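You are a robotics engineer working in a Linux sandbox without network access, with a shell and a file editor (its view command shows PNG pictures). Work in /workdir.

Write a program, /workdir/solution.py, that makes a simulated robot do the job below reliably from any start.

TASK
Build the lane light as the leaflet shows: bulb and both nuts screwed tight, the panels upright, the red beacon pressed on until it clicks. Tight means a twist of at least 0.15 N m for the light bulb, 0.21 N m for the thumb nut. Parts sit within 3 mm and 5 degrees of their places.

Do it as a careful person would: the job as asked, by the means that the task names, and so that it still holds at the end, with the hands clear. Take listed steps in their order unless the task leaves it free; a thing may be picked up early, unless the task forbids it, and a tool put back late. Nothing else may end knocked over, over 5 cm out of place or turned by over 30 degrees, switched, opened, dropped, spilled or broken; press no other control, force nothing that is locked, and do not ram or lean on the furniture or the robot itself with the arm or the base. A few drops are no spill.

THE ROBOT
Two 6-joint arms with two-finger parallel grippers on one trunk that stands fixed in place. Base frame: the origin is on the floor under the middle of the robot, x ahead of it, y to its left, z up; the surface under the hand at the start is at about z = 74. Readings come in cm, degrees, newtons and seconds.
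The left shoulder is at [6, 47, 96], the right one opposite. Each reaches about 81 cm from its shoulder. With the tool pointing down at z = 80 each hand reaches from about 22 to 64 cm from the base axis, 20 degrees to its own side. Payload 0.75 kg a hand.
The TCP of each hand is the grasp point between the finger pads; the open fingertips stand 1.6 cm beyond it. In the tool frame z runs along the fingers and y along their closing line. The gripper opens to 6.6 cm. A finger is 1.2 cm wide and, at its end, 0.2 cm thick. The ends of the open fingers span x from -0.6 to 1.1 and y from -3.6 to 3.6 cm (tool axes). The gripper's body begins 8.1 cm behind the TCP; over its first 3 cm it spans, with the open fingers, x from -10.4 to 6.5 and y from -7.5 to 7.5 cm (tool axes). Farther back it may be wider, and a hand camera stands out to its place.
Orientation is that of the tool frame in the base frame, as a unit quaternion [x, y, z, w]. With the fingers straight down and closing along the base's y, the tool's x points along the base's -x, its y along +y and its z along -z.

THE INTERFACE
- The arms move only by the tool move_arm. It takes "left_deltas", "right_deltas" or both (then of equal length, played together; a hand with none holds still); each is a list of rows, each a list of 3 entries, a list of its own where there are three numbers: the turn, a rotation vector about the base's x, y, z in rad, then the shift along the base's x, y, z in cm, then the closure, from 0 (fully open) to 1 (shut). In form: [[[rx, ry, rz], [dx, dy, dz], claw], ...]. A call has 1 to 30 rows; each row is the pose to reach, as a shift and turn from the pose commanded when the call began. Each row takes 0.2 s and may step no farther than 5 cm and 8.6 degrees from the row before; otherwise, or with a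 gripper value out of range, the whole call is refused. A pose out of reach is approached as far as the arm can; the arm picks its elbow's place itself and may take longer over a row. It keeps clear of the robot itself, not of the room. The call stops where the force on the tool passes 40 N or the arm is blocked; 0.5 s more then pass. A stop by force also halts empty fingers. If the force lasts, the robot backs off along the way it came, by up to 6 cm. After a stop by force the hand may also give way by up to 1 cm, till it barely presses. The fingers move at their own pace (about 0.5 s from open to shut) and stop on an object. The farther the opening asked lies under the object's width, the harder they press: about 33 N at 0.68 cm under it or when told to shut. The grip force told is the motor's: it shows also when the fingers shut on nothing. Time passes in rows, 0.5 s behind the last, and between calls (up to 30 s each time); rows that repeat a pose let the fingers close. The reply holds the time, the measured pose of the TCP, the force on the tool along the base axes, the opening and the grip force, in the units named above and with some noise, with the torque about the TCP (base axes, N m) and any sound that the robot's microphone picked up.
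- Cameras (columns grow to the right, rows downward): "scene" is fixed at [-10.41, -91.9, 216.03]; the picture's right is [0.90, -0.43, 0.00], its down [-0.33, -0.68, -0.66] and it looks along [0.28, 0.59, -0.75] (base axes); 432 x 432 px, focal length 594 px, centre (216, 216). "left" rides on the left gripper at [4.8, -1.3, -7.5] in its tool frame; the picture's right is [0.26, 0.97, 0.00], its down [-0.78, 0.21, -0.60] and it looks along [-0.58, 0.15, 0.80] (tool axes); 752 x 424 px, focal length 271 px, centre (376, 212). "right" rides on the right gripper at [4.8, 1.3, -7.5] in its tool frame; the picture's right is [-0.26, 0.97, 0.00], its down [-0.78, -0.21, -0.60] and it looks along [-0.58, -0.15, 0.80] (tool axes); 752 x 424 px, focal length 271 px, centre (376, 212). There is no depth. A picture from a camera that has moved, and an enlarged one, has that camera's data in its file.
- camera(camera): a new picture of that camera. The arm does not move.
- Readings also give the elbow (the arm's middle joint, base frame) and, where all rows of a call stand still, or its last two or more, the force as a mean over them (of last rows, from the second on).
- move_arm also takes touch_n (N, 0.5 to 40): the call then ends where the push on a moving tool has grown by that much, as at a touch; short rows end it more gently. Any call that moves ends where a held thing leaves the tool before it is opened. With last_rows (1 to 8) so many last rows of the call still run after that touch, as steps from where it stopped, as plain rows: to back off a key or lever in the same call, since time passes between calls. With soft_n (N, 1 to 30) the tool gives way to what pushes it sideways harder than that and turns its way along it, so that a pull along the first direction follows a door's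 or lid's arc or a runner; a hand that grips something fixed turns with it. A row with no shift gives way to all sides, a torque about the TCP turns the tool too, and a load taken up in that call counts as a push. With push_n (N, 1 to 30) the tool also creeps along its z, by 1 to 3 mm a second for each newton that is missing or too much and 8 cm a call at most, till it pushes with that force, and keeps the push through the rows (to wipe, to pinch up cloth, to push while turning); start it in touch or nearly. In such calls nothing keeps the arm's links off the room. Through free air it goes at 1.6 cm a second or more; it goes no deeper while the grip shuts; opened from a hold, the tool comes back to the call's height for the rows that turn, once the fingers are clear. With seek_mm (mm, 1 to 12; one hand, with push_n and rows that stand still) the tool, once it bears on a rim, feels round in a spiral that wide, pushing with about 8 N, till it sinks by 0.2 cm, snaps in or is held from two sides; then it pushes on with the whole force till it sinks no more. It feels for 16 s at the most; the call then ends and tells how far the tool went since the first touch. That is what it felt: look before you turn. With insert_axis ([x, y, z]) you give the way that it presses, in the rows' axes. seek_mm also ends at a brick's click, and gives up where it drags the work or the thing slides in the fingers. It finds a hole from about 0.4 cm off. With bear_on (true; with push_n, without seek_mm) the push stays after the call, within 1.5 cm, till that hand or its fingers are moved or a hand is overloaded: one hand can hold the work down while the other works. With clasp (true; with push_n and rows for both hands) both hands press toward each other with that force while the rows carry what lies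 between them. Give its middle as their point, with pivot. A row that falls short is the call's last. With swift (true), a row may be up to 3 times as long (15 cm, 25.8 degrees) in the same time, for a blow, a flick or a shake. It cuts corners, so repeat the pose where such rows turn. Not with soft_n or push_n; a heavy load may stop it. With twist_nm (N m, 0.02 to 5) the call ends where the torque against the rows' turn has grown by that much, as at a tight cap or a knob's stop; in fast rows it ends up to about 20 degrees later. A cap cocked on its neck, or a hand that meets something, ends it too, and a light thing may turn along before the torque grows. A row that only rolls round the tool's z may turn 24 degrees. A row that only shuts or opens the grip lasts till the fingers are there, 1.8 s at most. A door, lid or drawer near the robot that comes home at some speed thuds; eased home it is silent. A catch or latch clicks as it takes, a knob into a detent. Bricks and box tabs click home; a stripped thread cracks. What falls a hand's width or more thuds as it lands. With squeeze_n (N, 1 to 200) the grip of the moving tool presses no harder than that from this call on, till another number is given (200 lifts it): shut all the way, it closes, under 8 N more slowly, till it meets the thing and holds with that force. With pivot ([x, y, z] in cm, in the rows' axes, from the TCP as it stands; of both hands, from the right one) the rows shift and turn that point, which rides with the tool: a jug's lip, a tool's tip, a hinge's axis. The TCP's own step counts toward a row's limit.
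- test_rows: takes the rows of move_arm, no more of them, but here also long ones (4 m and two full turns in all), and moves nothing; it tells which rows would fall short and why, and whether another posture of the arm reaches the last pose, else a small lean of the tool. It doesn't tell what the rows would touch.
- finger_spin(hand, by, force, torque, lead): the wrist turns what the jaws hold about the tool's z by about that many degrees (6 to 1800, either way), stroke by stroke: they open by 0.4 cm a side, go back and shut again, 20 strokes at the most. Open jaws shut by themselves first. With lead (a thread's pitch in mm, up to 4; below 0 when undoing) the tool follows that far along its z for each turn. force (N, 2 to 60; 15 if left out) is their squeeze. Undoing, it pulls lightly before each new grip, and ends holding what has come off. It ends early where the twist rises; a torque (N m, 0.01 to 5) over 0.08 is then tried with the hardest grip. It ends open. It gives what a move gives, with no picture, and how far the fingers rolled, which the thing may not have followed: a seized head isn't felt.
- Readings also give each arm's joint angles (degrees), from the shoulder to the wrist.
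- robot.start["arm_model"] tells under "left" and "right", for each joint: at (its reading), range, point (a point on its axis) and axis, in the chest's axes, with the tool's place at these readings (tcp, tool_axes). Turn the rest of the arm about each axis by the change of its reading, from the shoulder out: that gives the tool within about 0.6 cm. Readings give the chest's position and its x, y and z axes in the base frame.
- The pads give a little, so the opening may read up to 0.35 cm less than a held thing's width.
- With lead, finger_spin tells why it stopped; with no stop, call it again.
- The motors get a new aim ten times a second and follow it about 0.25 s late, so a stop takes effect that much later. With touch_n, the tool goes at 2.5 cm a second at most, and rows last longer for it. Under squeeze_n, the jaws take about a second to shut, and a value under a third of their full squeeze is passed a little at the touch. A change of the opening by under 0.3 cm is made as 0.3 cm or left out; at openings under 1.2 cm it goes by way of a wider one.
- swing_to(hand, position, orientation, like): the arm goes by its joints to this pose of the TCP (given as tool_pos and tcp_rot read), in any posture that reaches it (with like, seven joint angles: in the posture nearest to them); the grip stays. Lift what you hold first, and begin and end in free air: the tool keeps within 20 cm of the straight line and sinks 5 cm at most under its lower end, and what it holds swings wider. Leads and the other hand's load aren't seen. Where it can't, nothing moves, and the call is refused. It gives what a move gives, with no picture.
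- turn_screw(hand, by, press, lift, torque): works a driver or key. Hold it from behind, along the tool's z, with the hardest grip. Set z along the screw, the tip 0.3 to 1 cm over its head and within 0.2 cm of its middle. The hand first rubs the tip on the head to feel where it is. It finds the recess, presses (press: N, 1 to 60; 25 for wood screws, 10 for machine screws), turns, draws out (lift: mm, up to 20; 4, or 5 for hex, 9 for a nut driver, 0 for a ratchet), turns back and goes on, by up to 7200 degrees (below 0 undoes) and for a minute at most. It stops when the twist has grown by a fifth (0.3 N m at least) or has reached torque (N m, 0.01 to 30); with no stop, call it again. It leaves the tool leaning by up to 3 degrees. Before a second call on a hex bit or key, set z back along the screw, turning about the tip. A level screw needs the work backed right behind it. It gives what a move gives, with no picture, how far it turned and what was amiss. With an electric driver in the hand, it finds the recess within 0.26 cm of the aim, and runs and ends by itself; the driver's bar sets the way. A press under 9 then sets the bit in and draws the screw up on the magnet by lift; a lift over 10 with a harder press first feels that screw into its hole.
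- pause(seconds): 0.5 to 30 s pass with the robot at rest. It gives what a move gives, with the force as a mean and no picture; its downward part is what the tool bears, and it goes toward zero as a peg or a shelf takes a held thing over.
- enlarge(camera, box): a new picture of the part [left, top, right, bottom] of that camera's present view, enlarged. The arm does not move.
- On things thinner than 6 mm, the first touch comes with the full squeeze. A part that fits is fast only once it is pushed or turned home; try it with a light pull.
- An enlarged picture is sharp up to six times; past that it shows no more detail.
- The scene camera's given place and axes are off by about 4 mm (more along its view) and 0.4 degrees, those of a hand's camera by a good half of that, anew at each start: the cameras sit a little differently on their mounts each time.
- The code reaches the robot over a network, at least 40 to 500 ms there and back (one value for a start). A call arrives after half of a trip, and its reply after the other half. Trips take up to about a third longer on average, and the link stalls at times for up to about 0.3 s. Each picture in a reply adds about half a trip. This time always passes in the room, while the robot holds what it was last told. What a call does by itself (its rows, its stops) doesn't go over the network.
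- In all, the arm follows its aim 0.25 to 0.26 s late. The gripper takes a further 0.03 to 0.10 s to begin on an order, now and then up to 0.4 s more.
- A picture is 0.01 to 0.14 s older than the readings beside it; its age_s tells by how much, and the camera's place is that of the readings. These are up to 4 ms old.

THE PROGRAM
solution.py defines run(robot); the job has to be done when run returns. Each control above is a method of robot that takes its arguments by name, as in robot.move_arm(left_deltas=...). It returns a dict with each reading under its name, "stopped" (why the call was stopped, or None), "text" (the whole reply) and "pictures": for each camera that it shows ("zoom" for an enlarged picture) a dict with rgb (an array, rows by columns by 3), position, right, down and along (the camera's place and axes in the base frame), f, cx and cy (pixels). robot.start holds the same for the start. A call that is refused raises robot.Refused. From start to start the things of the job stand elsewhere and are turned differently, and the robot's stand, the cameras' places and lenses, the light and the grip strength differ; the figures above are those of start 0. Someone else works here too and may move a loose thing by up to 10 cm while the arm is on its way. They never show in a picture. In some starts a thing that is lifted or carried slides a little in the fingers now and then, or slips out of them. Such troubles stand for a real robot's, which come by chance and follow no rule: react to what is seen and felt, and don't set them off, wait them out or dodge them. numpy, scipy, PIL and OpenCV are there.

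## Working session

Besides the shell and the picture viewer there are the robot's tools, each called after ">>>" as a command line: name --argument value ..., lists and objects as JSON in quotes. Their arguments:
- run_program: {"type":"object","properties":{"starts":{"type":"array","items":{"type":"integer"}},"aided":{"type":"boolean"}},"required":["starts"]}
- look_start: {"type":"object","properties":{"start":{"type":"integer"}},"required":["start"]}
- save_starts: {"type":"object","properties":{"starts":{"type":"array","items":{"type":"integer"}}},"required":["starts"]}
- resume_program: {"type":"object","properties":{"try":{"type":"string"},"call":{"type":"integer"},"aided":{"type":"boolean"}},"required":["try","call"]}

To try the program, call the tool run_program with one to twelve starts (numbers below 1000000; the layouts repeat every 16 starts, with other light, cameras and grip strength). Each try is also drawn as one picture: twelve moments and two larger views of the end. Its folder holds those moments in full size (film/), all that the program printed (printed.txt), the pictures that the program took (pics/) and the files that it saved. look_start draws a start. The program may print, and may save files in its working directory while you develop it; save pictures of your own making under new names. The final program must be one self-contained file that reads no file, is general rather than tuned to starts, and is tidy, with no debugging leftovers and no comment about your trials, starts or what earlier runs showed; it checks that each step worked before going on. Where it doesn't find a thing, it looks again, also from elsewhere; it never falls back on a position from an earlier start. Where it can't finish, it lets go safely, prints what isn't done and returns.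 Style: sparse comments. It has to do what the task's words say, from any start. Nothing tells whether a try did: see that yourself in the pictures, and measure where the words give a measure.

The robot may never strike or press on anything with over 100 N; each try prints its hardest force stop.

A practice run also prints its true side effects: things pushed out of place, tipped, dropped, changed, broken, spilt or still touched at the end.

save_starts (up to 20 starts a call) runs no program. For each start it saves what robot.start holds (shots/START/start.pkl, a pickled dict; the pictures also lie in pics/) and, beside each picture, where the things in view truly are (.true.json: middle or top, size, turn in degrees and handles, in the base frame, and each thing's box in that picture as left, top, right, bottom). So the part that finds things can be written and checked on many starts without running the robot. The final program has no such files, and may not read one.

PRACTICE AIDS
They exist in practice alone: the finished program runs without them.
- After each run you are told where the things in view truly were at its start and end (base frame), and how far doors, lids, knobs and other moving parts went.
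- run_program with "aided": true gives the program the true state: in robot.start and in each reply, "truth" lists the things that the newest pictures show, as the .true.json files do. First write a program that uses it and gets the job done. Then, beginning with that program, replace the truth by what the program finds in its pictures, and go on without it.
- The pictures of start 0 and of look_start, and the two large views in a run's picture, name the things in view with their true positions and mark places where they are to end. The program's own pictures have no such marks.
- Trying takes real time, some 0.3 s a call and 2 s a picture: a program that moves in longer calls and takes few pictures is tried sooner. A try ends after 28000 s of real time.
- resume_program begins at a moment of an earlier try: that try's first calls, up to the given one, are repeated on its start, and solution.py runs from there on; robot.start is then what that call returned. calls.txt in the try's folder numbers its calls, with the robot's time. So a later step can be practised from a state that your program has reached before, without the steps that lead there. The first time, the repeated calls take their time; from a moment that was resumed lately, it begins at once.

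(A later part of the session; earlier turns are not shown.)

```bash
cd /workdir && cat src/k_hand.py src/l_job.py
```

```text
from j_scout import *


# ---------------------------------------------------------------- taking and leaving parts

TWIST_DOUBT = 0.12  # N m, the joints' friction in a reading


class Handler(Scout):
    def confirm(self, arm, thing):
        """Checks with the hand's camera that a thing still is where it was."""
        thing.loosen(thing.give(0.5))
        if not self.look(arm.eye, [thing], self.outline(thing))[0].good:
            thing.known = thing.carried
            raise Trouble(f"the {thing.kind.name} is not where it was")

    def pick(self, thing, carry):
        arm, kind, giver = carry.arm, thing.kind, thing.parent if thing.carried else None
        drawn = self.lane(arm, thing.pose @ carry.grasp, thing)
        goal = lambda height: backed(arm, thing.pose @ carry.grasp, height, drawn)
        if not giver:
            self.engage(arm)
        self.parked.discard(arm)
        arm.claw = 1 - opening(kind) / JAWS
        clear = kind.shape.corners[:, 2].max() - kind.grip + kind.depth
        arm.failures.append(goal(0))
        self.travel(arm, goal(clear + 3))
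        for height in (clear + 1.0, 0.7):
            self.confirm(arm, thing)
            if height < 1:
                arm.settle(goal(clear + 0.5), TIP, within(0.2, 0.5, 2, 2))
            arm.straight(goal(height))
        self.confirm(arm, thing)
        arm.straight(goal(0.25))
        arm.settle(goal(0), TIP, within(0.12, 0.17, 1.5, 1.5), 6)
        arm.grip(0)
        if not -min(0.45, 0.6 * kind.width) < arm.gap - kind.width < 0.3:
            arm.grip(opening(kind))
            raise Trouble(f"the {kind.name} was not gripped")
        arm.failures.pop()
        T, lift = inv(arm.pose) @ thing.pose, self.way_out(thing)
        if kind in PANELS:
            T = turned(T, np.cross(T[:3, 1], [0, np.sign(T[1, 1]), 0]), apply(T, UP * kind.grip))
        T[1, 3] = -(T[:3, :3] @ (UP * kind.grip))[1]
        if giver:
            self.let_go(giver)
            giver.straight(shifted(giver.pose, -7 * giver.pose[:3, 2]))
        thing.put(arm, T, spread(0.03, 0.8))
        arm.held = thing
        thing.loosen(thing.give(1.5))
        if giver:
            self.park(giver)
        else:
            arm.straight(eased(arm, raised(arm.pose, lift)))
        thing.loosen(thing.give(0.5))
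        self.look(arm.eye, [thing], self.outline(thing))

    def way_out(self, thing):
        """How far a part has to be lifted to come free."""
        if thing.kind in PANELS and norm((thing.pose - self.lamp.pose)[:2, 3]) < 10:
            return max(self.lamp.pose[2, 3] + STUD_TOP + 1 - thing.pose[2, 3], 1)
        return 3.5

    def let_go(self, arm):
        thing, arm.held = arm.held, None
        arm.relax()
        arm.grip(opening(thing.kind))

    def marks(self, seat):
        """The things that show where a seat is."""
        return [self.lamp, self.roof] if self.roof.fitted else [seat.target]

    def watch(self, arm, seat, slip):
        """Measures the held part and its target with all cameras. Returns the doubt at its tip, in cm."""
        thing, points = arm.held, apply(seat.at(seat.mouth), seat.tip)
        thing.loosen(thing.give(slip))
        self.look(arm.eye, [thing, *self.marks(seat)], np.vstack([self.outline(thing), points]))
        views = [self.look(eye, [*self.marks(seat), thing], points, 3.0)[-1] for eye in (self.other(arm).eye, self.scene)]
        if sum(view.count - 0.6 * view.shown for view in views) < 0:
            return np.inf
        T, J = relative(seat.target, thing)
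        rows = [(lever(T[:3, :3] @ point) @ J)[:2] for point in seat.tip]
        return max(np.trace(row @ self.belief.P @ row.T) for row in rows) ** 0.5

    def approach(self, arm, seat):
        """The tool's pose, as a function of the held part's height over its home; None if the arm can't get there."""
        thing = arm.held
        turn = Site(self, arm, thing, seat, holds=[inv(thing.T)]).best(0)[1]
        return None if turn is None else lambda height: seat.at(height) @ turn @ inv(thing.T)

    def align(self, arm, seat, goal):
        """Brings the held part's tip just over the mouth of its seat. Returns the doubt that is left."""
        for step in range(6):
            doubt = self.watch(arm, seat, 0.25 if step else 1.0)
            if not self.approach(arm, seat):
                raise Trouble(f"the {arm.held.kind.name} has turned in the fingers")
            tip = apply(arm.held.T, seat.tip.mean(0) * UP)
            miss = between(arm.pose @ pose(tip), goal(seat.mouth + 0.4) @ pose(tip))
            if np.abs(miss / seat.tolerance).max() < 1 and doubt < 0.2:
                break
            if norm(miss[:3]) > 1.2:
                arm.straight(goal(seat.mouth + 1.0))
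            else:
                arm.settle(goal(seat.mouth + 0.4), tip, 0.8 * seat.tolerance, 6)
        return doubt

    def sink(self, arm, goal, until, stride):
        """Lowers the held part to a height, or till it bears on something. Returns the height that it reached."""
        height, extra = arm.pose[2, 3] - goal(0)[2, 3], 0.0
        while height > until + 0.03 and extra < 0.7:
            target = goal(max(height - stride, until - 0.2) - extra)
            if arm.held.kind is NUT:
                arm.edge(target, arm.held.T[:3, 3], within(0.06, 0.15, 1.5, 9), touching=True)
            else:
                arm.straight(target, step=0.6, touching=True)
            before, height = height, arm.pose[2, 3] - goal(0)[2, 3]
            if before - height < 0.12:
                extra += 0.25 + (arm.force[2] > 7)
        return height

    def enter(self, arm, seat, goal):
        """Lowers the held part into its seat, jiggling it where it catches. Returns whether it is in."""
        thing, inside = arm.held, max(seat.mouth - 1.3, seat.rest)
        slack = 0.4 * (seat.mouth - inside)
        for depth, stride in (inside, 0.5), (seat.rest, 2.0):
            height = self.sink(arm, goal, depth, stride)
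            for strength in (1.0, 1.7):
                if height > depth + slack:
                    arm.shake(strength)
                    height = self.sink(arm, goal, depth, stride)
            if depth is inside:
                self.watch(arm, seat, 1.0)
                tips = apply(inv(seat.at()) @ thing.pose, seat.tip)
                if lean_of(thing.pose) > 5 or (tips - seat.tip)[:, 2].max() > inside + slack + 0.1:
                    return False
        return height < max(inside + slack, seat.rest + 1) and height < seat.rest + 2.5

    def insert(self, arm, seat):
        points, goal = apply(seat.at(seat.mouth), seat.tip), self.approach(arm, seat)
        self.travel(arm, goal(seat.mouth + 3))
        self.look(arm.eye, self.marks(seat))
        for bearing, allowed in (135, 0.3), (115, 0.3), (155, 0.4), (100, 0.5), (135, np.inf):
            self.attend(arm, [goal(seat.rest)], points, bearing)
            if self.align(arm, seat, goal) <= allowed and self.enter(arm, seat, goal):
                return
            arm.straight(goal(seat.mouth + 1.5))
        raise Trouble(f"the {arm.held.kind.name} did not go in")

    def leave(self, arm, seat):
        """Opens the fingers and draws back."""
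        thing = arm.held
        if seat.target:
            height = np.clip((thing.pose - seat.at())[2, 3], 0, 0 if thing.kind in (*PANELS, BEACON) else seat.rest + 0.1)
            thing.put(seat.target, raised(seat.home, height), spread([0.1, 0.1, 0.25], 1.5))
        else:
            thing.lay(thing.kind.settled(thing.pose), 0.4, 4)
        self.let_go(arm)
        self.withdraw(arm, thing)

    def withdraw(self, arm, thing=None):
        arm.straight(backed(arm, arm.pose, 4.5, self.lane(arm, arm.pose, thing)))

    def lay_down(self, arm, seat):
        thing, goal = arm.held, self.approach(arm, seat)
        self.travel(arm, goal(3.5))
        thing.loosen(thing.give(1.0))
        self.look(arm.eye, [thing, self.lamp])
        arm.straight(goal(1.0))
        arm.settle(goal(0.7), TIP, within(0.25, 0.4, 2, 3), 4)
        self.sink(arm, goal, -0.1, 0.5)
        self.leave(arm, seat)
        self.confirm(arm, thing)

    def check(self, arm, thing, seat, rest):
        for eyes in (arm.eye, self.other(arm).eye, self.scene), (self.scene, arm.eye):
            seen = any([self.look(eye, [*self.marks(seat), thing], self.outline(thing), 3)[-1].good for eye in eyes])
            if seen and seat.bears(thing, rest):
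                return
            thing.loosen(thing.give(2))
        thing.known = seen
        raise Trouble(f"the {thing.kind.name} does not sit right")

    def press(self, arm):
        """Pushes the held part straight down, harder and harder, till it is heard to snap home."""
        start, push = arm.pose, np.zeros(6)
        while "snap" not in arm.heard and push[2] > -6 and arm.force[2] < 34:
            push += np.r_[0.03 * arm.force[:2], -0.3, -0.7 * between(start, arm.pose)[3:]]
            if arm.send([arm.holding(arm.aim(nudged(start, push)))] * 2):
                break
        arm.follow([arm.q], touching=True)

    def arc(self, thing, seat):
        """The arm, grasp, first angle and span with which a part in its seat is best turned."""
        best, angles = (-np.inf, None), np.arange(0, -360, -5)
        for tilt, arm in itertools.product(sorted(range(-60, 61, 3), key=abs), self.arms):
            hold, obstacles = grasp(thing.kind, tilt), self.obstacles(arm, [thing], False)
            tools = np.array([seat.at() @ pose(R=rot_z(a)) @ hold for a in angles])
            free = np.minimum(*(arm.chain.solve(tools + pose(UP * h) - pose())[1] for h in (0, seat.rest))) > 3
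            merit = lambda span: np.log(np.clip(span, 1, 200)) - abs(tilt) / 40
            if merit(5 * free.sum()) > best[0]:
                free = [ok and np.isfinite(crowding(arm, tool, opening(thing.kind), obstacles, 0.5)) for ok, tool in zip(free, tools)]
                runs = [5 * (free[i:] + free[:i] + [False]).index(False) - 5 for i in range(len(free))]
                span = min(max(runs), 270)
                if span >= 20 and merit(span) > best[0]:
                    best = merit(span), (arm, hold, angles[np.argmax(runs)] - (max(runs) - span) / 2, span)
        if best[1] is None:
            raise Trouble(f"no hand can turn the {thing.kind.name}")
        return best[1]

    def height(self, arm, thing, seat):
        """Measures how high a part stands over its home."""
        thing.loosen(spread([0.01, 0.01, 0.1], 0.1))
        own = self.look(arm.eye, [*self.marks(seat), thing])[-1]
        other = self.look(self.other(arm).eye, [*self.marks(seat), thing], self.outline(thing), 4)[-1]
        if not own.good and not other.good:
            thing.known = False
            raise Trouble(f"the {thing.kind.name} is not where it was")
        return thing.T[2, 3] - seat.home[2, 3]

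    def screw(self, thing, seat, thread):
        """Turns a part down, stroke by stroke, till it is home and stands the twist that is asked."""
        kind, z = thing.kind, thing.T[2, 3] - seat.home[2, 3]
        arm, hold, first, span = self.arc(thing, seat)
        tool = lambda angle, z: seat.at(z) @ pose(R=rot_z(first - angle)) @ hold
        angle = lambda: (first - yaw_of(inv(seat.at()) @ arm.pose @ inv(hold)) + 40) % 360 - 40
        twist = lambda: (arm.torque + np.cross((arm.pose - seat.at())[:3, 3], arm.force) / 100)[2]

        def stroke(a, b, z, pitch, pace, **options):
            angles = np.linspace(a, b, int(abs(b - a) / pace) + 2)[1:]
            return arm.follow([arm.aim(tool(c, z - pitch * (c - a) / 360)) for c in angles], **options)

        def prove(z):
            """The greatest twist, read at rest between small steps."""
            most = 0.0
            for a in range(0, min(span, 24), 4):
                if stroke(a, a + 4, z, 0, 1.5, touching=True):
                    break
                most = max(most, twist())
                if most > thread.twist + TWIST_DOUBT:
                    break
            return most

        self.engage(arm)
        arm.claw = 1 - opening(kind) / JAWS
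        self.travel(arm, backed(arm, tool(0, z), 3, 0))
        z = self.height(arm, thing, seat)
        arm.straight(tool(0, z))
        total, due, jams, proofs, firm = 0, 0, 0, 0, False
        while proofs < 3:
            if total >= due:
                z, due = self.height(arm, thing, seat), total + 200
            if jams > 2 or total * thread.pitch / 360 > 2 * seat.rest:
                raise Trouble(f"the {kind.name} does not go down its thread")
            arm.settle(tool(0, z), TIP, within(0.12, 0.15, 1.5, 4))
            arm.grip(0, thread.squeeze)
            if firm and z < 0.6 * seat.rest:
                most = prove(z)
                firm = most > 0.7 * thread.twist
                proofs += 3 if most > thread.twist + TWIST_DOUBT else most > thread.twist + TWIST_DOUBT / 3
                jams += firm and not proofs
            else:
                free = 360 * (z - 0.12) / thread.pitch
                end, pace = (min(span, free), 4.8) if free > 110 else (min(span, 110), 3.8)
                stopped = stroke(0, end, z, thread.pitch, pace, touching=True, twist_nm=0.2 if z < 0.6 * seat.rest else 0.3)
                firm = bool(stopped) or twist() > 0.17
                z -= thread.pitch * angle() / 360
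                if stopped and z > 0.6 * seat.rest:
                    jams += 1
                    stroke(angle(), -15, z, thread.pitch, 3.8, touching=True)
            total, due = total + max(angle(), 10), 0 if firm else due
            arm.grip(opening(kind))
            thing.T[2, 3] = seat.home[2, 3] + max(z, 0)
            thing.threaded |= z < 0.4 * seat.rest
            if proofs < 3:
                stroke(angle(), 0, max(z, 0), 0, 4.8)
        arm.straight(backed(arm, arm.pose, 4, 0))
        self.check(arm, thing, seat, 0.3 * seat.rest)
from k_hand import *


# ---------------------------------------------------------------- the job

class Job(Handler):
    def __init__(self, robot):
        super().__init__(robot)
        lamp, snug = self.lamp, lambda lean, yaw: within(0.08, 0.3, lean, yaw)
        self.seats = {
            BULB: [Seat(lamp, pose(UP * (0.4 + GLOBE)), SOCKET_TOP - 0.4, 0.9, [-UP * GLOBE], within(0.1, 0.3, 1, 9))],
            SIDE: [slot(SIDE, lamp, flat(0, y, 0, 0), POST_TOP) for y in (-8.33, 8.33)],
            NUMBER: [slot(NUMBER, lamp, flat(x, 0, 90, 0), POST_TOP) for x in (5.33, -5.33)],
            ROOF: [Seat(lamp, pose(UP * POST_TOP), STUD_TOP - POST_TOP, 0, [(*xy, 0) for xy in STUDS], snug(0.7, 0.45))],
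            NUT: [Seat(lamp, pose((*xy, ROOF_TOP)), STUD_TOP - ROOF_TOP, 0.6, tolerance=snug(1.5, 9)) for xy in STUDS],
            BEACON: [Seat(self.roof, pose(UP * (ROOF_TOP - POST_TOP)), KNOB_TOP - ROOF_TOP, 0.2, tolerance=snug(1.2, 9))]}

    def berths(self, thing):
        """The free seats in which a part can stand, on the lamp or elsewhere."""
        seats = self.seats.get(thing.kind, []) + [self.cup] * (thing is self.bulb)
        seats += [slot(thing.kind, self.rack, T, 1.5) for T in SLOTS if thing.kind in PANELS]
        alike = self.panels if thing in self.panels else self.nuts
        return [seat for seat in seats if not any(t.known and t is not thing and seat.holds(t) for t in alike)]

    def refresh(self):
        """Finds again the loose things that are no longer seen in their places."""
        picture = self.shoot(self.scene)
        for thing in self.holder, self.roof, self.beacon, *self.nuts:
            if thing.known and not thing.parent:
                last = thing.pose
                if coated(picture, thing.kind, relative(self.scene, thing)[0], self.blockers(self.scene, thing)) < 0.15:
                    if not self.find(self.scene, picture, thing, last[:3, 3]):
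                        thing.lay(last)

    def relocate(self, thing):
        """Finds a lost part: in a seat under where it last was, or on the table."""
        last = thing.pose
        for arm in self.arms:
            self.park(arm)
        for seat in self.berths(thing):
            if norm((seat.at() - last)[:2, 3]) < 3:
                arm = min(self.arms, key=lambda arm: norm(arm.chain.shoulder - last[:3, 3]))
                thing.put(seat.target, raised(seat.home, seat.rest), spread([0.2, 0.2, 0.3 * seat.mouth], 2))
                if sum(self.look(eye, [*self.marks(seat), thing], self.outline(thing), 4)[-1].share > 0.75
                       for eye in (arm.eye, self.other(arm).eye, self.scene)) > 1:
                    thing.known = True
                    return
        self.search([thing], last[:3, 3])

    def deposit(self, arm, seat):
        thing = arm.held
        if not self.approach(arm, seat):
            self.put_aside(arm)
        elif seat.target:
            self.insert(arm, seat)
            self.leave(arm, seat)
            self.check(arm, thing, seat, seat.rest)
        else:
            self.lay_down(arm, seat)

    def put_aside(self, arm):
        """Frees a hand: a panel goes back into the rack, anything else onto the table."""
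        thing = arm.held
        if thing.kind in PANELS:
            seats = [seat for seat in self.berths(thing) if seat.target is self.rack]
        else:
            seats = (seat for seat, _ in self.free_spots(thing, [arm.chain.shoulder, self.lamp.pose[:3, 3]]))
        for seat in seats:
            if self.approach(arm, seat):
                return self.deposit(arm, seat)
        raise Trouble(f"there is no place for the {thing.kind.name}")

    def choose(self, kind):
        """The next part of a kind and its seat: the seat that is hardest to serve, with the part that serves it best."""
        parts = [thing for thing in self.things if thing.kind is kind and not thing.fitted]
        seats = [seat for seat in self.seats[kind] if not any(t.fitted and t.kind is kind and seat.holds(t) for t in self.things)]
        for thing in parts:
            if not thing.known:
                self.relocate(thing)
            for seat in seats:
                if seat.holds(thing) or thing.carried and self.approach(thing.parent, seat):
                    return thing, seat
            if thing.carried:
                self.put_aside(thing.parent)
        self.refresh()
        if kind in PANELS:
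            seats = [min((seat, seat.early(2.5)), key=lambda s: price(self.plan(parts[0], s)[0]) + 2 * s.rest) for seat in seats]
        if len(parts) == 1:
            return parts[0], seats[0]
        prices = np.array([[price(self.plan(thing, seat)[0]) for seat in seats] for thing in parts])
        order = min(([0, 1], [1, 0]), key=lambda order: np.minimum(prices[order, [0, 1]], 99).sum())
        hardest = np.nan_to_num(prices[order, [0, 1]], posinf=0).argmax()
        return parts[order[hardest]], seats[hardest]

    def fetch(self, thing, seat):
        """Passes a part on, over the table or from hand to hand, till a hand holds it that can fit it. Returns that arm."""
        for _ in range(9):
            if thing.carried and self.approach(thing.parent, seat):
                return thing.parent
            if thing.carried:
                self.put_aside(thing.parent)
            part, (chain, blockers) = thing, self.plan(thing, seat)
            if blockers:
                part, reserved = blockers[0], [(thing.kind.shape, chain[0].seat.at())]
                chain = min((self.plan(part, s, reserved)[0] for s in self.seats[part.kind]), key=price)
            if np.isinf(price(chain)):
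                raise Trouble(f"no hand can take the {part.kind.name} to its place")
            carry = chain[0]
            self.pick(part, carry)
            if carry.meeting is not None:
                self.travel(carry.arm, carry.meeting @ carry.grasp)
                self.pick(part, chain[1])
            elif carry.seat not in (seat, None):
                self.deposit(carry.arm, carry.seat)
        raise Trouble(f"the {thing.kind.name} did not get to its place")

    def fit_next(self, kind, thread):
        thing, seat = self.choose(kind)
        rest = seat.rest if thread else 0
        if kind is BEACON or not (thing.threaded or seat.bears(thing, rest)):
            arm = self.fetch(thing, seat)
            arm.heard = ""
            self.insert(arm, seat)
            if kind is BEACON:
                self.press(arm)
            self.leave(arm, seat)
            self.check(arm, thing, seat, rest)
            if kind is BEACON and "snap" not in arm.heard:
                raise Trouble("the beacon did not click")
        if thread:
            self.screw(thing, seat, thread)
        thing.put(seat.target, seat.home, spread([0.08, 0.08, 0.02], [0.1, 0.1, 0.4]))
        thing.fitted = True

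    def recover(self):
        """Takes the working hands up and clear."""
        for arm in self.arms:
            if arm not in self.parked and arm.pose[2, 3] < TABLE + 30:
                if arm.claw == 1 and not arm.held:
                    arm.grip(min(JAWS, arm.gap + 2))
                if arm.held:
                    arm.straight(eased(arm, raised(arm.pose, self.way_out(arm.held))))
                else:
                    self.withdraw(arm)

    def persist(self, tries, action, *arguments):
        """Whether an action worked in so many tries."""
        for attempt in range(tries):
            try:
                if attempt:
                    self.recover()
                action(*arguments)
                return True
            except (Trouble, self.robot.Refused) as trouble:
                print("setback:", trouble)
        return False

    def finish(self):
        self.recover()
        for arm in self.arms:
            if arm.held:
                self.put_aside(arm)
        for arm in self.arms:
            self.park(arm)

    def build(self):
        """Works through the leaflet. Returns the names of the parts that are not fitted."""
        bulb, nut = Thread(0.36, 18, 0.15), Thread(0.1, 200, 0.21)
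        steps = [(BULB, bulb), *((kind, None) for kind in (*PANELS, ROOF)), (NUT, nut), (NUT, nut), (BEACON, None)]
        if self.persist(3, self.survey):
            while steps and self.persist(7, self.fit_next, *steps[0]):
                steps.pop(0)
        self.persist(3, self.finish)
        return [kind.name for kind, _ in steps]


def run(robot):
    missing = Job(robot).build()
    print("Not done: " + ", ".join(missing) if missing else "The lane light is built.")
```

```bash
cd /workdir && cat tools/mk.sh tools/dev.py /tmp/full.py tools/lg.sh; tools/mk.sh /tmp/full.py && python3 -c "import solution" && cat tools/rp.py tools/replay.py
```

```text
#!/bin/bash
cd /workdir; python3 tools/build.py src/[a-z]_*.py tools/dev.py $1 && python3 -m py_compile solution.py
# ---- development only: tracing, overlays, checkpoints
import pickle, time, os, sys
np.set_printoptions(precision=2, suppress=True, linewidth=200)
class Tap:
    def __init__(s, robot):
        s._r = robot; s.start = robot.start; s.Refused = robot.Refused; s.n = 0; s.log = []; s.time = 0; s.truth = {}
    def __getattr__(s, name):
        if name.startswith('_'): raise AttributeError(name)
        def call(**k):
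            r = getattr(s._r, name)(**k); s.n += 1; s.time = r.get('time', s.time)
            s.log.append((s.n, name, k, {a: b for a, b in r.items() if a != 'pictures'}))
            t = r.get('text', '')
            extra = [l for l in t.split('\n') if l and not l.startswith(('left', 'right', 'time', 'chest', 'stop'))]
            if name not in ('camera', 'enlarge') and (r.get('stopped') or extra): LOG('   !!', (r.get('stopped') or '').split(';')[0].replace('stopped in ',''), extra)
            return r
        return call
TAP = None; LINES = []
def LOG(*a):
    LINES.append(f'[{TAP.n if TAP else 0}] ' + ' '.join(f'{x:.2f}' if isinstance(x, float) else str(x) for x in a))
def SAY(*a):
    LOG(*a); print(LINES[-1])
def six(d): return np.r_[d[:3], deg(d[3:])]
def overlay(pic, shape, T, others, im=None):
    if im is None: im = np.clip(pic.rgb * 1.25, 0, 255).astype(np.uint8).copy()
    e = Edges(pic, shape, T, others)
    if len(e.points) > 3:
        e.search(T, 3); r, w, _ = e.misfit(T, 1)
        for uv, a, b in zip(e.uv, r, w):
            cv2.circle(im, tuple(((uv - .5) * 16).astype(int).tolist()), 16, (0, 255, 0) if abs(a) < 1.3 and b > .02 else (255, 0, 0), -1, cv2.LINE_AA, 4)
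    return im
_shoot, _match, _measure, _find = Sight.shoot, Sight.match, Sight.measure, Sight.find
def shoot(self, eye, *a, **k):
    p = _shoot(self, eye, *a, **k)
    if p is not None: p.n = TAP.n; p.im = None; p.name = eye.name
    return p
def state(self):
    return dict(P=self.belief.P.astype(np.float32), arms=[(a.q, a.errors, a.gap, a.eye.T, a.eye.gains) for a in self.arms], scene=(self.scene.T, self.scene.gains),
                things=[(t.known, t.fitted, None if t.parent is None else self.belief.members.index(t.parent), t.T) for t in self.things])
STATES = {}
def measure(self, eye, picture, thing):
    if picture is None: return _measure(self, eye, picture, thing)
    STATES.setdefault(picture.n, state(self))
    before = relative(eye, thing)[0]; t = time.process_time()
    f = _measure(self, eye, picture, thing)
    LOG('    see', eye.name, thing.kind.name, 'ok' if f.good else 'NO', f'{f.count}/{f.shown}', six(twice(eye.pose[:3, :3]) @ between(before, f.T)), f'{time.process_time() - t:.1f}s')
    picture.im = overlay(picture, thing.kind.shape, f.T, self.blockers(eye, thing), picture.im)
    cv2.imwrite(f'v{picture.n:04d}_{eye.name}.jpg', picture.im[..., ::-1], [1, 85])
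    return f
def find(self, eye, picture, thing, *a, **k):
    STATES.setdefault(picture.n, state(self)); t = time.process_time(); n = TAP.n
    ok = _find(self, eye, picture, thing, *a, **k)
    LOG('  find', eye.name, thing.kind.name, ok, f'{TAP.n - n} pics {time.process_time() - t:.1f}s', thing.pose[:3, 3] if ok else '', yaw_of(thing.pose) if ok else '')
    return ok
Sight.shoot, Sight.measure, Sight.find = shoot, measure, find
def CHECK(j, name, **extra):
    st = state(j); st['P'] = j.belief.P
    st['more'] = [(a.command, a.claw, a.eye.mount, None if a.held is None else j.things.index(a.held), a in j.parked) for a in j.arms]
    st['bench'] = j.bench; st['extra'] = extra
    st['attrs'] = {k: v for k, v in vars(j).items() if k.startswith('m_')}
    start = {k: v for k, v in TAP.start.items() if k != 'pictures'}
    start['pictures'] = TAP.start['pictures']; st['start'] = start; st['n'] = TAP.n
    pickle.dump(st, open(f'ck_{name}.pkl', 'wb')); SAY('CHECK', name, f't={TAP.time:.0f}')
def RESUME(robot, path):
    st = pickle.load(open('/workdir/runs/' + path, 'rb')); now = robot.start
    robot.start = st['start']; robot.n = st['n']; j = Job(robot); j.belief.P = st['P']; j.bench = st['bench']
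    for a, (q, e, gap, T, g), (sl, cl, rd, held, parked) in zip(j.arms, st['arms'], st['more']):
        a.q, a.errors, a.gap, a.eye.T, a.eye.gains, a.command, a.claw, a.eye.mount = q, e, gap, T, g, sl, cl, rd; a.absorb(0)
        if np.abs(sl - q).max() > 9: a.command = a.holding(q) + sl
        a.held = None if held is None else j.things[held]
        if parked: j.parked.add(a)
    j.scene.T, j.scene.gains = st['scene']
    for t, (k, f, p, T) in zip(j.things, st['things']): t.known, t.fitted, t.parent, t.T = k, f, None if p is None else j.belief.members[p], T
    vars(j).update(st['attrs'])
    return j, st['extra']
_straight, _settle, _grip, _send = Arm.straight, Arm.settle, Arm.grip, Arm.send
def straight(self, goal, *a, **k):
    r = _straight(self, goal, *a, **k); LOG('  straight', self.name, six(between(goal, self.pose)), 'F', self.force); return r
def settle(self, goal, point, *a, **k):
    n = TAP.n; e = lambda: six(between(goal @ pose(point), self.pose @ pose(point))); b = e()
    r = _settle(self, goal, point, *a, **k); LOG('  settle', self.name, r, TAP.n - n, b, '->', e()); return r
def grip(self, *a, **k):
    _grip(self, *a, **k); LOG('  grip', self.name, a, 'gap', self.gap, TAP.log[-1][3][self.name + '_grip_force'])
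Arm.straight, Arm.settle, Arm.grip = straight, settle, grip
def SHOT(j, eye, points=None, pad=2.):
    return j.shoot(eye, points, pad)
def SHOW(c): return ' + '.join('NONE' if k.arm is None else f"{k.arm.name[0]}{deg(np.arccos(-k.grasp[2,2])):.0f}({k.cost:.1f})"+(f">{k.seat.at()[:2,3].round()}" if k is not c[-1] and k.seat else '') for k in c)
def WRAP(cls,name,show=lambda s,a,r:r):
    f=getattr(cls,name)
    def g(self,*a,**k):
        r=f(self,*a,**k);LOG(' ',name,show(self,a,r));return r
    setattr(cls,name,g)
WRAP(Handler,'watch',lambda s,a,r:f'{r:.2f} {six(between(a[1].at(),a[0].held.pose))[:3]} lean {deg(a[0].held.pose[:2,2])}')
WRAP(Handler,'sink',lambda s,a,r:f'to {a[2]:.2f} got {r:.2f} F {a[0].force}')
WRAP(Handler,'pick',lambda s,a,r:f'{a[0].kind.name} in hand {six(between(inv(a[1].grasp),a[0].T))}')
WRAP(Scout,'travel',lambda s,a,r:f'{a[0].name} {a[0].pose[:3,3]} miss {six(between(a[1],a[0].pose))}')
WRAP(Arm,'edge',lambda s,a,r:six(between(a[0]@pose(a[1]),s.pose@pose(a[1]))))
WRAP(Arm,'shake',lambda s,a,r:a)
WRAP(Handler,'height',lambda s,a,r:f'{r:.2f} {REL(s,a[1])}')
WRAP(Planner,'plan',lambda s,a,r:f'{a[0].kind.name} {a[1].at()[:2,3]} rest {a[1].rest} {SHOW(r[0])} {len(r[1])}')
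WRAP(Handler,'arc',lambda s,a,r:f'{r[0].name} tilt {lean_of(r[1]@pose(R=DOWN)):.0f} {r[2:]}')
WRAP(Handler,'check',lambda s,a,r:f'{a[1].kind.name} {REL(s,a[1],a[2].target)}')
def send(self,commands,**k):
    r=_send(self,commands,**k)
    if 'twist_nm' in k or self.claw==1 and not self.held and len(commands)<5 or len(commands)==2 and self.held: LOG('   send',self.name,len(commands),'F',self.force,'T',self.torque,'gap',self.gap,self.pose[:3,3],deg(self.pose[:2,2]))
    return r
Arm.send=send
_print=print
def print(*a):
    if not str(a[0]).startswith('['): LOG('PRINT',*a);a=(f'[{TAP.n}]',)+tuple(str(x)[:110] for x in a)
    _print(*a)
_fit_next=Job.fit_next
def fit_next(self,kind,thread):
    LOG('STEP',kind.name,f't={TAP.time:.0f}')
    try: _fit_next(self,kind,thread)
    finally: open('log.txt', 'w').write('\n'.join(LINES) + '\n')
Job.fit_next=fit_next
def traced(body):
    def run(robot):
        global TAP
        TAP = Tap(robot); t = time.time()
        try: body(TAP)
        except Exception:
            import traceback; SAY(traceback.format_exc()[-900:])
        finally:
            LOG('end: sim', TAP.time, 'real', time.time() - t, 'cpu', time.process_time())
            open('log.txt', 'w').write('\n'.join(LINES) + '\n')
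            pickle.dump((TAP.log, STATES, {k: v for k, v in robot.start.items()}), open('log.pkl', 'wb'))
    return run
def REL(j,t,target=None):
    T=inv((target or j.lamp).pose)@t.pose
    return np.r_[T[:3,3],deg(T[:2,2])]
def TXT(r): return [l for l in r["text"].split("\n") if l and not l.startswith(("left","right","time","chest","stopped"))]
run=traced(run)
#!/bin/bash
# lg.sh run start from to [grep -v pattern]
awk -v a=$3 -v b=$4 '{n=substr($1,2,length($1)-2)+0; if(n>=a && n<=b) print}' /workdir/runs/$1_start$2/log.txt | grep -v -E "${5:-zzzz}" | sed -E 's/ +/ /g; s/\[ /[/g; s/ [0-9.]+s$//' | cut -c1-${C:-170}
import sys,pickle,json,glob,os,time
sys.path.insert(0,'/workdir/src')
exec('from '+sorted(os.path.basename(f)[:-3] for f in glob.glob('/workdir/src/?_*.py'))[-1]+' import *')
np.set_printoptions(precision=2,suppress=True,linewidth=200)
def six(d): return np.r_[d[:3], deg(d[3:])]
def sheet(ims,cols,name='/tmp/m.png',sc=1):
    h=max(i.shape[0] for i in ims);w=max(i.shape[1] for i in ims)
    M=np.zeros((h*((len(ims)+cols-1)//cols),w*cols,3),np.uint8)
    for n,i in enumerate(ims): M[n//cols*h:n//cols*h+i.shape[0],n%cols*w:n%cols*w+i.shape[1]]=i
    if sc!=1: M=cv2.resize(M,None,fx=sc,fy=sc,interpolation=cv2.INTER_AREA)
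    cv2.imwrite(name,M[...,::-1])
def overlay(pic, shape, T, others=(), im=None):
    if im is None: im = np.clip(pic.rgb * 1.25, 0, 255).astype(np.uint8).copy()
    e = Edges(pic, shape, T, others)
    if len(e.points) > 3:
        e.search(T, 3); r, w, _ = e.misfit(T, 1)
        for uv, a, b in zip(e.uv, r, w):
            cv2.circle(im, tuple(((uv - .5) * 16).astype(int).tolist()), 16, (0, 255, 0) if abs(a) < 1.3 and b > .02 else (255, 0, 0), -1, cv2.LINE_AA, 4)
    return im
def wire(pic,bodies,im,col=(255,255,0)):
    for shape,T in bodies:
        for m,h in zip(shape.middles,shape.halves):
            C=np.array(list(itertools.product((-1,1),repeat=3)));P=apply(T,m+h*C)
            if P[:,2].min()<2: continue
            uv=pic.pixel(P)
            for i in range(8):
                for k in range(i):
                    if (C[i]!=C[k]).sum()==1: cv2.line(im,tuple(uv[i].astype(int).tolist()),tuple(uv[k].astype(int).tolist()),col,1,cv2.LINE_AA)
    return im
class Run:
    def __init__(s,name):
        s.d=glob.glob('/workdir/runs/'+name.replace('/','*_start'))[-1]
        s.log,s.states,s.start=pickle.load(open(s.d+'/log.pkl','rb'))
        fs=sorted((f for f in glob.glob(s.d+'/pics/*.png') if not os.path.basename(f).startswith('000_')),key=lambda f:int(os.path.basename(f).split('_')[0]))
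        ns=[l[0] for l in s.log if l[1] in('camera','enlarge')]
        assert len(fs)>=len(ns),(len(fs),len(ns))
        s.files=dict(zip(ns,fs[len(fs)-len(ns):]));s.calls={l[0]:l for l in s.log}
    def origin(s):
        class F: start=s.start if 'arm_model' in s.start and len(s.start.get('pictures',()))==3 else pickle.load(open(glob.glob(s.d+'/ck_*.pkl')[0],'rb'))['start']
        return F
    def data(s,n):
        f=s.files[n];p={k:np.array(v) for k,v in json.load(open(f[:-3]+'json')).items()};p['rgb']=cv2.imread(f)[...,::-1].copy();return p
    def at(s,n):
        j=Job(s.origin());st=s.states[max(k for k in s.states if k<=n)]
        N=len(st['P']);j.belief.P=st['P'].astype(float) if N==len(j.belief.P) else np.pad(st['P'].astype(float),(0,len(j.belief.P)-N))
        for a,(q,e,gap,T,g) in zip(j.arms,st['arms']): a.q,a.errors,a.gap,a.eye.T,a.eye.gains=q,e,gap,T,g;a.absorb(0)
        j.scene.T,j.scene.gains=st['scene']
        for t,(k,f,p,T) in zip(j.things,st['things']): t.known,t.fitted,t.parent,t.T=k,f,None if p is None else j.belief.members[p],T
        eye={'scene':j.scene,'left':j.arms[0].eye,'right':j.arms[1].eye}[s.calls[n][2]['camera']]
        return j,eye,Picture(s.data(n),eye.gains)
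# replay a run offline with its own solution.py: M,job=replay('026/6',517) stops when call 518 is asked for
import sys,os;sys.path.insert(0,'/workdir/tools')
from rp import *
import types,gc
class Stop(BaseException): pass
def replay(name,upto,src=None):
    R=Run(name);M=types.ModuleType('sol');sys.modules['sol']=M;exec(compile(open(src or R.d+'/solution.py').read(),'sol','exec'),M.__dict__)
    class Robot:
        start=R.start;n=0
        class Refused(Exception): pass
        def __getattr__(s,nm):
            def call(**k):
                if s.n>=upto: M.last=(nm,k);M.frame=sys._getframe(1);raise Stop
                c=R.calls[s.n+1]
                for key,rows in k.items():
                    if 'deltas' in key:
                        d=np.diff(np.array([[0]*6]+[r[0]+r[1] for r in rows]),axis=0)
                        if (norm(d[:,3:],axis=1).max()>5 or deg(norm(d[:,:3],axis=1)).max()>8.6) and c[2].get(key)!=rows: raise s.Refused('step')
                assert c[1]==nm,(s.n,nm,c[1]);s.n+=1;r=dict(c[3])
                if s.n in R.files: r['pictures']={'zoom' if nm=='enlarge' else k['camera']:R.data(s.n)}
                return r
            return call
    os.makedirs('/tmp/rp',exist_ok=True);os.chdir('/tmp/rp');rb=Robot();M.TAP=M.Tap(rb);j=M.Job(M.TAP)
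    try: j.build()
    except Stop: pass
    return M,j
```

>>> run_program --starts '[32,33,34,35,36,37,38,39,40,41,42,43]'

```text
start 32: the program ran to its end; ended at 1396 s after 808 calls; force stops 0; side effects: none; picture: runs/029_start32/film.png
truly, at the start (base frame, cm): side panel middle [34.2, 38.7, 79.9], turned -53.0 degrees; number panel middle [41.4, 44.1, 79.9], turned -53.0 degrees; side panel middle [37.8, 41.4, 79.9], turned -53.0 degrees; number panel middle [45.0, 46.8, 79.9], turned -53.0 degrees; lamp roof middle [56.2, -8.2, 75.2], turned 134.0 degrees; light bulb middle [58.8, 18.1, 75.9], turned -13.0 degrees; thumb nut middle [39.4, -7.3, 74.7], turned 132.0 degrees; thumb nut middle [32.7, 27.3, 74.7], turned 72.0 degrees; red beacon middle [47.1, -25.9, 76.4], turned 114.0 degrees; bulb holder middle [33.0, 0.0, 75.0], turned -90.0 degrees; panel rack middle [39.8, 42.9, 75.0], turned -53.0 degrees
truly, at the end (base frame, cm): side panel middle [46.1, 10.6, 82.4], turned 0.0 degrees; number panel middle [40.7, 18.9, 82.4], turned -90.0 degrees; lamp roof middle [46.1, 18.9, 89.2], turned -90.0 degrees; thumb nut middle [51.5, 10.5, 89.3], turned 142.0 degrees; thumb nut middle [40.5, 27.5, 89.3], turned 142.0 degrees; red beacon middle [46.1, 18.9, 91.1], turned -157.0 degrees; panel rack middle [39.8, 42.9, 75.0], turned -53.0 degrees; bulb holder middle [33.0, 0.0, 75.0], turned -90.0 degrees
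[808] The lane light is built.

start 33: the program ran to its end; ended at 2089 s after 1044 calls; force stops 0; side effects: none; picture: runs/029_start33/film.png
truly, at the start (base frame, cm): side panel middle [51.3, 37.1, 79.9], turned -75.0 degrees; number panel middle [60.0, 39.5, 79.9], turned -75.0 degrees; side panel middle [55.6, 38.3, 79.9], turned -75.0 degrees; number panel middle [64.3, 40.7, 79.9], turned -75.0 degrees; lamp roof middle [65.1, -14.9, 75.2], turned -35.0 degrees; light bulb middle [61.9, 20.7, 75.9], turned -65.0 degrees; thumb nut middle [34.3, 12.4, 74.7], turned 171.0 degrees; thumb nut middle [41.1, 3.8, 74.7], turned -94.0 degrees; red beacon middle [46.7, -16.5, 76.4], turned -39.0 degrees; bulb holder middle [38.0, -5.0, 75.0], turned -90.0 degrees
truly, at the end (base frame, cm): side panel middle [51.0, 5.6, 82.4], turned 0.0 degrees; number panel middle [45.7, 13.9, 82.4], turned -90.0 degrees; lamp roof middle [51.1, 13.9, 89.2], turned 90.0 degrees; thumb nut middle [56.5, 5.5, 89.3], turned 52.0 degrees; thumb nut middle [45.5, 22.5, 89.3], turned 44.0 degrees; red beacon middle [51.1, 13.9, 91.1], turned 12.0 degrees; panel rack middle [58.0, 39.0, 75.0], turned -75.0 degrees; bulb holder middle [38.0, -5.0, 75.0], turned -90.0 degrees
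[1044] The lane light is built.

start 34: the program ran to its end; ended at 1698 s after 924 calls; force stops 0; side effects: none; picture: runs/029_start34/film.png
truly, at the start (base frame, cm): side panel middle [53.4, 29.4, 79.9], turned -55.0 degrees; number panel middle [60.8, 34.6, 79.9], turned -55.0 degrees; side panel middle [57.1, 32.0, 79.9], turned -55.0 degrees; number panel middle [64.5, 37.1, 79.9], turned -55.0 degrees; lamp roof middle [53.9, -19.7, 75.2], turned 178.0 degrees; light bulb middle [30.2, -3.7, 75.9], turned -150.0 degrees; thumb nut middle [38.4, 1.1, 74.7], turned -171.0 degrees; thumb nut middle [32.5, -20.1, 74.7], turned -26.0 degrees; red beacon middle [50.6, -36.3, 76.4], turned -171.0 degrees; bulb holder middle [38.0, -10.0, 75.0], turned -90.0 degrees
truly, at the end (base frame, cm): side panel middle [51.0, 17.3, 82.4], turned 0.0 degrees; number panel middle [45.6, 9.1, 82.4], turned -90.0 degrees; side panel middle [51.0, 0.6, 82.4], turned 0.0 degrees; lamp roof middle [51.1, 8.9, 89.2], turned -90.0 degrees; thumb nut middle [45.5, 17.5, 89.3], turned -15.0 degrees; thumb nut middle [56.5, 0.5, 89.3], turned -112.0 degrees; red beacon middle [51.1, 8.9, 91.1], turned -65.0 degrees; bulb holder middle [38.0, -10.0, 75.0], turned -90.0 degrees; panel rack middle [59.1, 33.4, 75.0], turned -55.0 degrees
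[857] setback: the beacon did not click
[924] The lane light is built.

start 35: the program ran to its end; ended at 1670 s after 892 calls; force stops 0; side effects: none; picture: runs/029_start35/film.png
truly, at the start (base frame, cm): side panel middle [46.9, 25.7, 79.9], turned -113.0 degrees; number panel middle [55.2, 22.2, 79.9], turned -113.0 degrees; side panel middle [51.1, 23.9, 79.9], turned -113.0 degrees; number panel middle [59.4, 20.4, 79.9], turned -113.0 degrees; lamp roof middle [65.7, -32.9, 75.2], turned 90.0 degrees; light bulb middle [31.5, 1.1, 75.9], turned -161.0 degrees; thumb nut middle [35.0, -12.4, 74.7], turned 23.0 degrees; thumb nut middle [51.7, -39.4, 74.7], turned 82.0 degrees; red beacon middle [35.6, -34.9, 76.4], turned 12.0 degrees; bulb holder middle [33.0, -25.0, 75.0], turned -90.0 degrees; panel rack middle [53.4, 22.9, 75.0], turned -113.0 degrees
truly, at the end (base frame, cm): side panel middle [46.1, -14.3, 82.4], turned -180.0 degrees; side panel middle [46.1, 2.2, 82.4], turned 180.0 degrees; number panel middle [40.7, -6.0, 82.4], turned -90.0 degrees; lamp roof middle [46.1, -6.0, 89.2], turned 90.0 degrees; thumb nut middle [40.5, 2.5, 89.3], turned 151.0 degrees; thumb nut middle [51.7, -14.1, 90.0], turned -60.0 degrees; red beacon middle [35.6, -34.9, 76.4], turned 12.0 degrees; panel rack middle [53.4, 22.9, 75.0], turned -113.0 degrees; bulb holder middle [33.0, -25.0, 75.0], turned -90.0 degrees
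[629] setback: the thumb nut slipped out of the fingers
[684] setback: the thumb nut does not sit right
[728] setback: did not find the thumb nut
[769] setback: did not find the thumb nut
[810] setback: did not find the thumb nut
[850] setback: did not find the thumb nut
[891] setback: did not find the thumb nut
[892] Not done: thumb nut, beacon

start 36: the program ran to its end; ended at 702 s after 403 calls; force stops 0; side effects: none; picture: runs/029_start36/film.png
truly, at the start (base frame, cm): side panel middle [37.2, 34.1, 79.9], turned -90.0 degrees; number panel middle [46.2, 34.1, 79.9], turned -90.0 degrees; side panel middle [41.7, 34.1, 79.9], turned -90.0 degrees; number panel middle [50.7, 34.0, 79.9], turned -90.0 degrees; lamp roof middle [51.6, -18.8, 75.2], turned -130.0 degrees; light bulb middle [30.1, 8.1, 75.9], turned -173.0 degrees; thumb nut middle [28.6, -2.0, 74.7], turned -127.0 degrees; thumb nut middle [42.8, -38.4, 74.7], turned -152.0 degrees; red beacon middle [30.6, -25.4, 76.4], turned -10.0 degrees; bulb holder middle [33.0, -10.0, 75.0], turned -90.0 degrees; panel rack middle [44.2, 34.1, 75.0], turned -90.0 degrees
truly, at the end (base frame, cm): side panel middle [46.1, 0.6, 82.4], turned 0.0 degrees; number panel middle [42.0, 44.2, 75.6], turned -107.0 degrees; side panel middle [46.0, 17.2, 82.4], turned 0.0 degrees; number panel middle [50.7, 34.0, 79.9], turned -90.0 degrees; lamp roof middle [51.6, -18.8, 75.2], turned -130.0 degrees; light bulb middle [46.0, 9.0, 81.3], turned -25.0 degrees; thumb nut middle [28.6, -2.0, 74.7], turned -127.0 degrees; thumb nut middle [42.8, -38.4, 74.7], turned -152.0 degrees; red beacon middle [30.6, -25.4, 76.4], turned -10.0 degrees; panel rack middle [44.2, 34.1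, 75.0], turned -90.0 degrees; bulb holder middle [33.0, -10.0, 75.0], turned -90.0 degrees
[156] setback: the side panel has turned in the fingers
[256] setback: the number panel slipped out of the fingers
[282] setback: did not find the number panel
[306] setback: did not find the number panel
[330] setback: did not find the number panel
[354] setback: did not find the number panel
[378] setback: did not find the number panel
[402] setback: did not find the number panel
[403] Not done: number panel, number panel, roof, thumb nut, thumb nut, beacon

start 37: the program ran to its end; ended at 1681 s after 929 calls; force stops 0; side effects: none; picture: runs/029_start37/film.png
truly, at the start (base frame, cm): side panel middle [36.8, 36.5, 79.9], turned -93.0 degrees; number panel middle [45.8, 36.1, 79.9], turned -93.0 degrees; side panel middle [41.3, 36.3, 79.9], turned -93.0 degrees; number panel middle [50.3, 35.9, 79.9], turned -93.0 degrees; lamp roof middle [64.9, -10.4, 75.2], turned -87.0 degrees; light bulb middle [36.1, 17.9, 75.9], turned 25.0 degrees; thumb nut middle [33.0, 9.3, 74.7], turned -164.0 degrees; thumb nut middle [50.6, -21.4, 74.7], turned -153.0 degrees; red beacon middle [49.5, -3.3, 76.4], turned 88.0 degrees; bulb holder middle [38.0, -5.0, 75.0], turned -90.0 degrees; panel rack middle [43.8, 36.2, 75.0], turned -93.0 degrees
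truly, at the end (base frame, cm): side panel middle [51.0, 5.7, 82.4], turned -180.0 degrees; number panel middle [45.7, 14.0, 82.4], turned -90.0 degrees; lamp roof middle [51.1, 13.9, 89.2], turned -90.0 degrees; thumb nut middle [45.5, 22.5, 89.3], turned -145.0 degrees; thumb nut middle [56.5, 5.5, 89.3], turned -122.0 degrees; red beacon middle [51.1, 13.9, 91.1], turned 148.0 degrees; panel rack middle [43.8, 36.2, 75.0], turned -93.0 degrees
[929] The lane light is built.

start 38: the program ran to its end; ended at 1822 s after 959 calls; force stops 0; side effects: none; picture: runs/029_start38/film.png
truly, at the start (base frame, cm): side panel middle [52.6, 39.4, 79.9], turned -73.0 degrees; number panel middle [61.2, 42.1, 79.9], turned -73.0 degrees; side panel middle [56.9, 40.8, 79.9], turned -73.0 degrees; number panel middle [65.5, 43.4, 79.9], turned -73.0 degrees; lamp roof middle [59.5, -7.7, 75.2], turned -164.0 degrees; light bulb middle [59.5, -25.1, 75.9], turned -92.0 degrees; thumb nut middle [43.2, 3.5, 74.7], turned 87.0 degrees; thumb nut middle [43.3, -27.8, 74.7], turned -108.0 degrees; red beacon middle [34.6, -19.5, 76.4], turned 109.0 degrees; bulb holder middle [38.0, -5.0, 75.0], turned -90.0 degrees
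truly, at the end (base frame, cm): side panel middle [50.9, 5.7, 82.4], turned 0.0 degrees; number panel middle [45.6, 14.1, 82.4], turned -90.0 degrees; lamp roof middle [51.1, 13.9, 89.2], turned -90.0 degrees; thumb nut middle [45.5, 22.5, 89.3], turned -67.0 degrees; thumb nut middle [56.5, 5.5, 89.3], turned -89.0 degrees; red beacon middle [51.1, 13.9, 91.1], turned 154.0 degrees; panel rack middle [59.3, 41.5, 75.0], turned -73.0 degrees
[435] setback: the roof slipped out of the fingers
[959] The lane light is built.

start 39: the program ran to its end; ended at 1802 s after 816 calls; force stops 0; side effects: none; picture: runs/029_start39/film.png
truly, at the start (base frame, cm): side panel middle [36.1, 50.4, 79.9], turned -113.0 degrees; number panel middle [44.4, 46.9, 79.9], turned -113.0 degrees; side panel middle [40.3, 48.7, 79.9], turned -113.0 degrees; number panel middle [48.6, 45.2, 79.9], turned -113.0 degrees; lamp roof middle [51.2, -0.7, 75.2], turned 16.0 degrees; light bulb middle [52.3, 24.3, 75.9], turned -123.0 degrees; thumb nut middle [29.7, 28.8, 74.7], turned 26.0 degrees; thumb nut middle [38.9, -25.5, 74.7], turned 83.0 degrees; red beacon middle [50.0, -14.6, 76.4], turned -86.0 degrees; bulb holder middle [28.0, 5.0, 75.0], turned -90.0 degrees; panel rack middle [42.6, 47.7, 75.0], turned -113.0 degrees
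truly, at the end (base frame, cm): number panel middle [35.7, 23.9, 82.4], turned 90.0 degrees; side panel middle [41.0, 15.6, 82.4], turned -180.0 degrees; lamp roof middle [41.1, 24.0, 89.2], turned 90.0 degrees; thumb nut middle [46.5, 15.5, 89.3], turned -6.0 degrees; thumb nut middle [35.5, 32.5, 89.3], turned 107.0 degrees; red beacon middle [41.1, 24.0, 91.1], turned -9.0 degrees; panel rack middle [42.6, 47.7, 75.0], turned -113.0 degrees
[816] The lane light is built.

start 40: the program ran to its end; ended at 1745 s after 814 calls; force stops 0; side effects: none; picture: runs/029_start40/film.png
truly, at the start (base frame, cm): side panel middle [35.8, 38.6, 79.9], turned -105.0 degrees; number panel middle [44.5, 36.2, 79.9], turned -105.0 degrees; side panel middle [40.1, 37.4, 79.9], turned -105.0 degrees; number panel middle [48.8, 35.0, 79.9], turned -105.0 degrees; lamp roof middle [51.5, -14.2, 75.2], turned 88.0 degrees; light bulb middle [38.8, -14.9, 75.9], turned -104.0 degrees; thumb nut middle [35.8, -24.3, 74.7], turned -47.0 degrees; thumb nut middle [32.3, 0.6, 74.7], turned -73.0 degrees; red beacon middle [34.0, -38.6, 76.4], turned -52.0 degrees; bulb holder middle [28.0, -10.0, 75.0], turned -90.0 degrees; panel rack middle [42.5, 36.7, 75.0], turned -105.0 degrees; leaflet middle [72.6, 7.0, 87.3], turned -89.0 degrees
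truly, at the end (base frame, cm): side panel middle [41.0, 0.6, 82.4], turned -180.0 degrees; number panel middle [35.7, 9.0, 82.4], turned -90.0 degrees; lamp roof middle [41.0, 9.1, 89.2], turned 90.0 degrees; thumb nut middle [46.5, 0.5, 89.3], turned 35.0 degrees; thumb nut middle [35.5, 17.5, 89.3], turned -75.0 degrees; red beacon middle [41.0, 9.1, 91.1], turned 83.0 degrees; panel rack middle [42.5, 36.7, 75.0], turned -105.0 degrees
[814] The lane light is built.

start 41: the program ran to its end; ended at 1809 s after 942 calls; force stops 0; side effects: none; picture: runs/029_start41/film.png
truly, at the start (base frame, cm): side panel middle [43.6, 42.3, 79.9], turned -121.0 degrees; number panel middle [51.3, 37.7, 79.9], turned -121.0 degrees; side panel middle [47.5, 40.0, 79.9], turned -121.0 degrees; number panel middle [55.2, 35.3, 79.9], turned -121.0 degrees; lamp roof middle [53.7, -11.8, 75.2], turned -72.0 degrees; light bulb middle [31.4, -12.5, 75.9], turned -95.0 degrees; thumb nut middle [32.5, -22.8, 74.7], turned -52.0 degrees; thumb nut middle [34.4, 12.1, 74.7], turned -28.0 degrees; red beacon middle [40.0, -19.5, 76.4], turned 97.0 degrees; bulb holder middle [38.0, -5.0, 75.0], turned -90.0 degrees; panel rack middle [49.6, 38.7, 75.0], turned -121.0 degrees
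truly, at the end (base frame, cm): side panel middle [51.0, 5.6, 82.4], turned 0.0 degrees; number panel middle [45.8, 13.9, 82.4], turned 90.0 degrees; lamp roof middle [51.1, 13.9, 89.2], turned -90.0 degrees; thumb nut middle [56.5, 5.5, 89.3], turned -25.0 degrees; thumb nut middle [45.5, 22.5, 89.3], turned 1.0 degrees; red beacon middle [51.1, 13.9, 91.1], turned 96.0 degrees; panel rack middle [49.6, 38.7, 75.0], turned -121.0 degrees
[157] setback: the side panel has turned in the fingers
[373] setback: the roof is not where it was
[942] The lane light is built.

start 42: the program ran to its end; ended at 1716 s after 889 calls; force stops 0; side effects: none; picture: runs/029_start42/film.png
truly, at the start (base frame, cm): side panel middle [48.8, 34.4, 79.9], turned -97.0 degrees; number panel middle [57.7, 33.4, 79.9], turned -97.0 degrees; side panel middle [53.2, 33.9, 79.9], turned -97.0 degrees; number panel middle [62.2, 32.8, 79.9], turned -97.0 degrees; lamp roof middle [52.7, -10.3, 75.2], turned -80.0 degrees; light bulb middle [37.8, -19.7, 75.9], turned -178.0 degrees; thumb nut middle [37.4, 7.2, 74.7], turned 4.0 degrees; thumb nut middle [24.9, -8.6, 74.7], turned -74.0 degrees; red beacon middle [56.7, -29.4, 76.4], turned -31.0 degrees; bulb holder middle [33.0, -5.0, 75.0], turned -90.0 degrees
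truly, at the end (base frame, cm): side panel middle [46.1, 5.7, 82.4], turned 0.0 degrees; number panel middle [40.7, 13.9, 82.4], turned -90.0 degrees; lamp roof middle [46.1, 14.1, 89.2], turned -90.0 degrees; thumb nut middle [40.5, 22.5, 89.3], turned 167.0 degrees; thumb nut middle [51.5, 5.5, 89.3], turned -7.0 degrees; red beacon middle [46.1, 14.1, 91.1], turned 60.0 degrees; panel rack middle [55.7, 33.6, 75.0], turned -97.0 degrees
[889] The lane light is built.

start 43: the program ran to its end; ended at 1889 s after 946 calls; force stops 1, the hardest at 41 N; side effects: none; picture: runs/029_start43/film.png
truly, at the start (base frame, cm): side panel middle [42.7, 23.8, 79.9], turned -69.0 degrees; number panel middle [51.1, 27.0, 79.9], turned -69.0 degrees; side panel middle [46.9, 25.4, 79.9], turned -69.0 degrees; number panel middle [55.3, 28.6, 79.9], turned -69.0 degrees; lamp roof middle [59.5, -38.0, 75.2], turned -32.0 degrees; light bulb middle [35.7, -3.1, 75.9], turned 156.0 degrees; thumb nut middle [54.7, -17.2, 74.7], turned -29.0 degrees; thumb nut middle [32.0, -24.2, 74.7], turned 84.0 degrees; red beacon middle [39.7, -28.0, 76.4], turned 179.0 degrees; bulb holder middle [38.0, -20.0, 75.0], turned -90.0 degrees; panel rack middle [49.2, 26.3, 75.0], turned -69.0 degrees
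truly, at the end (base frame, cm): side panel middle [50.9, -9.2, 82.4], turned 0.0 degrees; number panel middle [45.7, -1.1, 82.4], turned -90.0 degrees; lamp roof middle [51.1, -0.9, 89.2], turned 90.0 degrees; thumb nut middle [45.5, 7.5, 89.3], turned -52.0 degrees; thumb nut middle [56.5, -9.5, 89.3], turned 152.0 degrees; red beacon middle [51.1, -0.9, 91.1], turned 119.0 degrees; panel rack middle [49.2, 26.3, 75.0], turned -69.0 degrees; bulb holder middle [38.0, -20.0, 75.0], turned -90.0 degrees
[31] setback: the bulb is not where it was
[38] setback: the bulb is not where it was
[946] The lane light is built.
```

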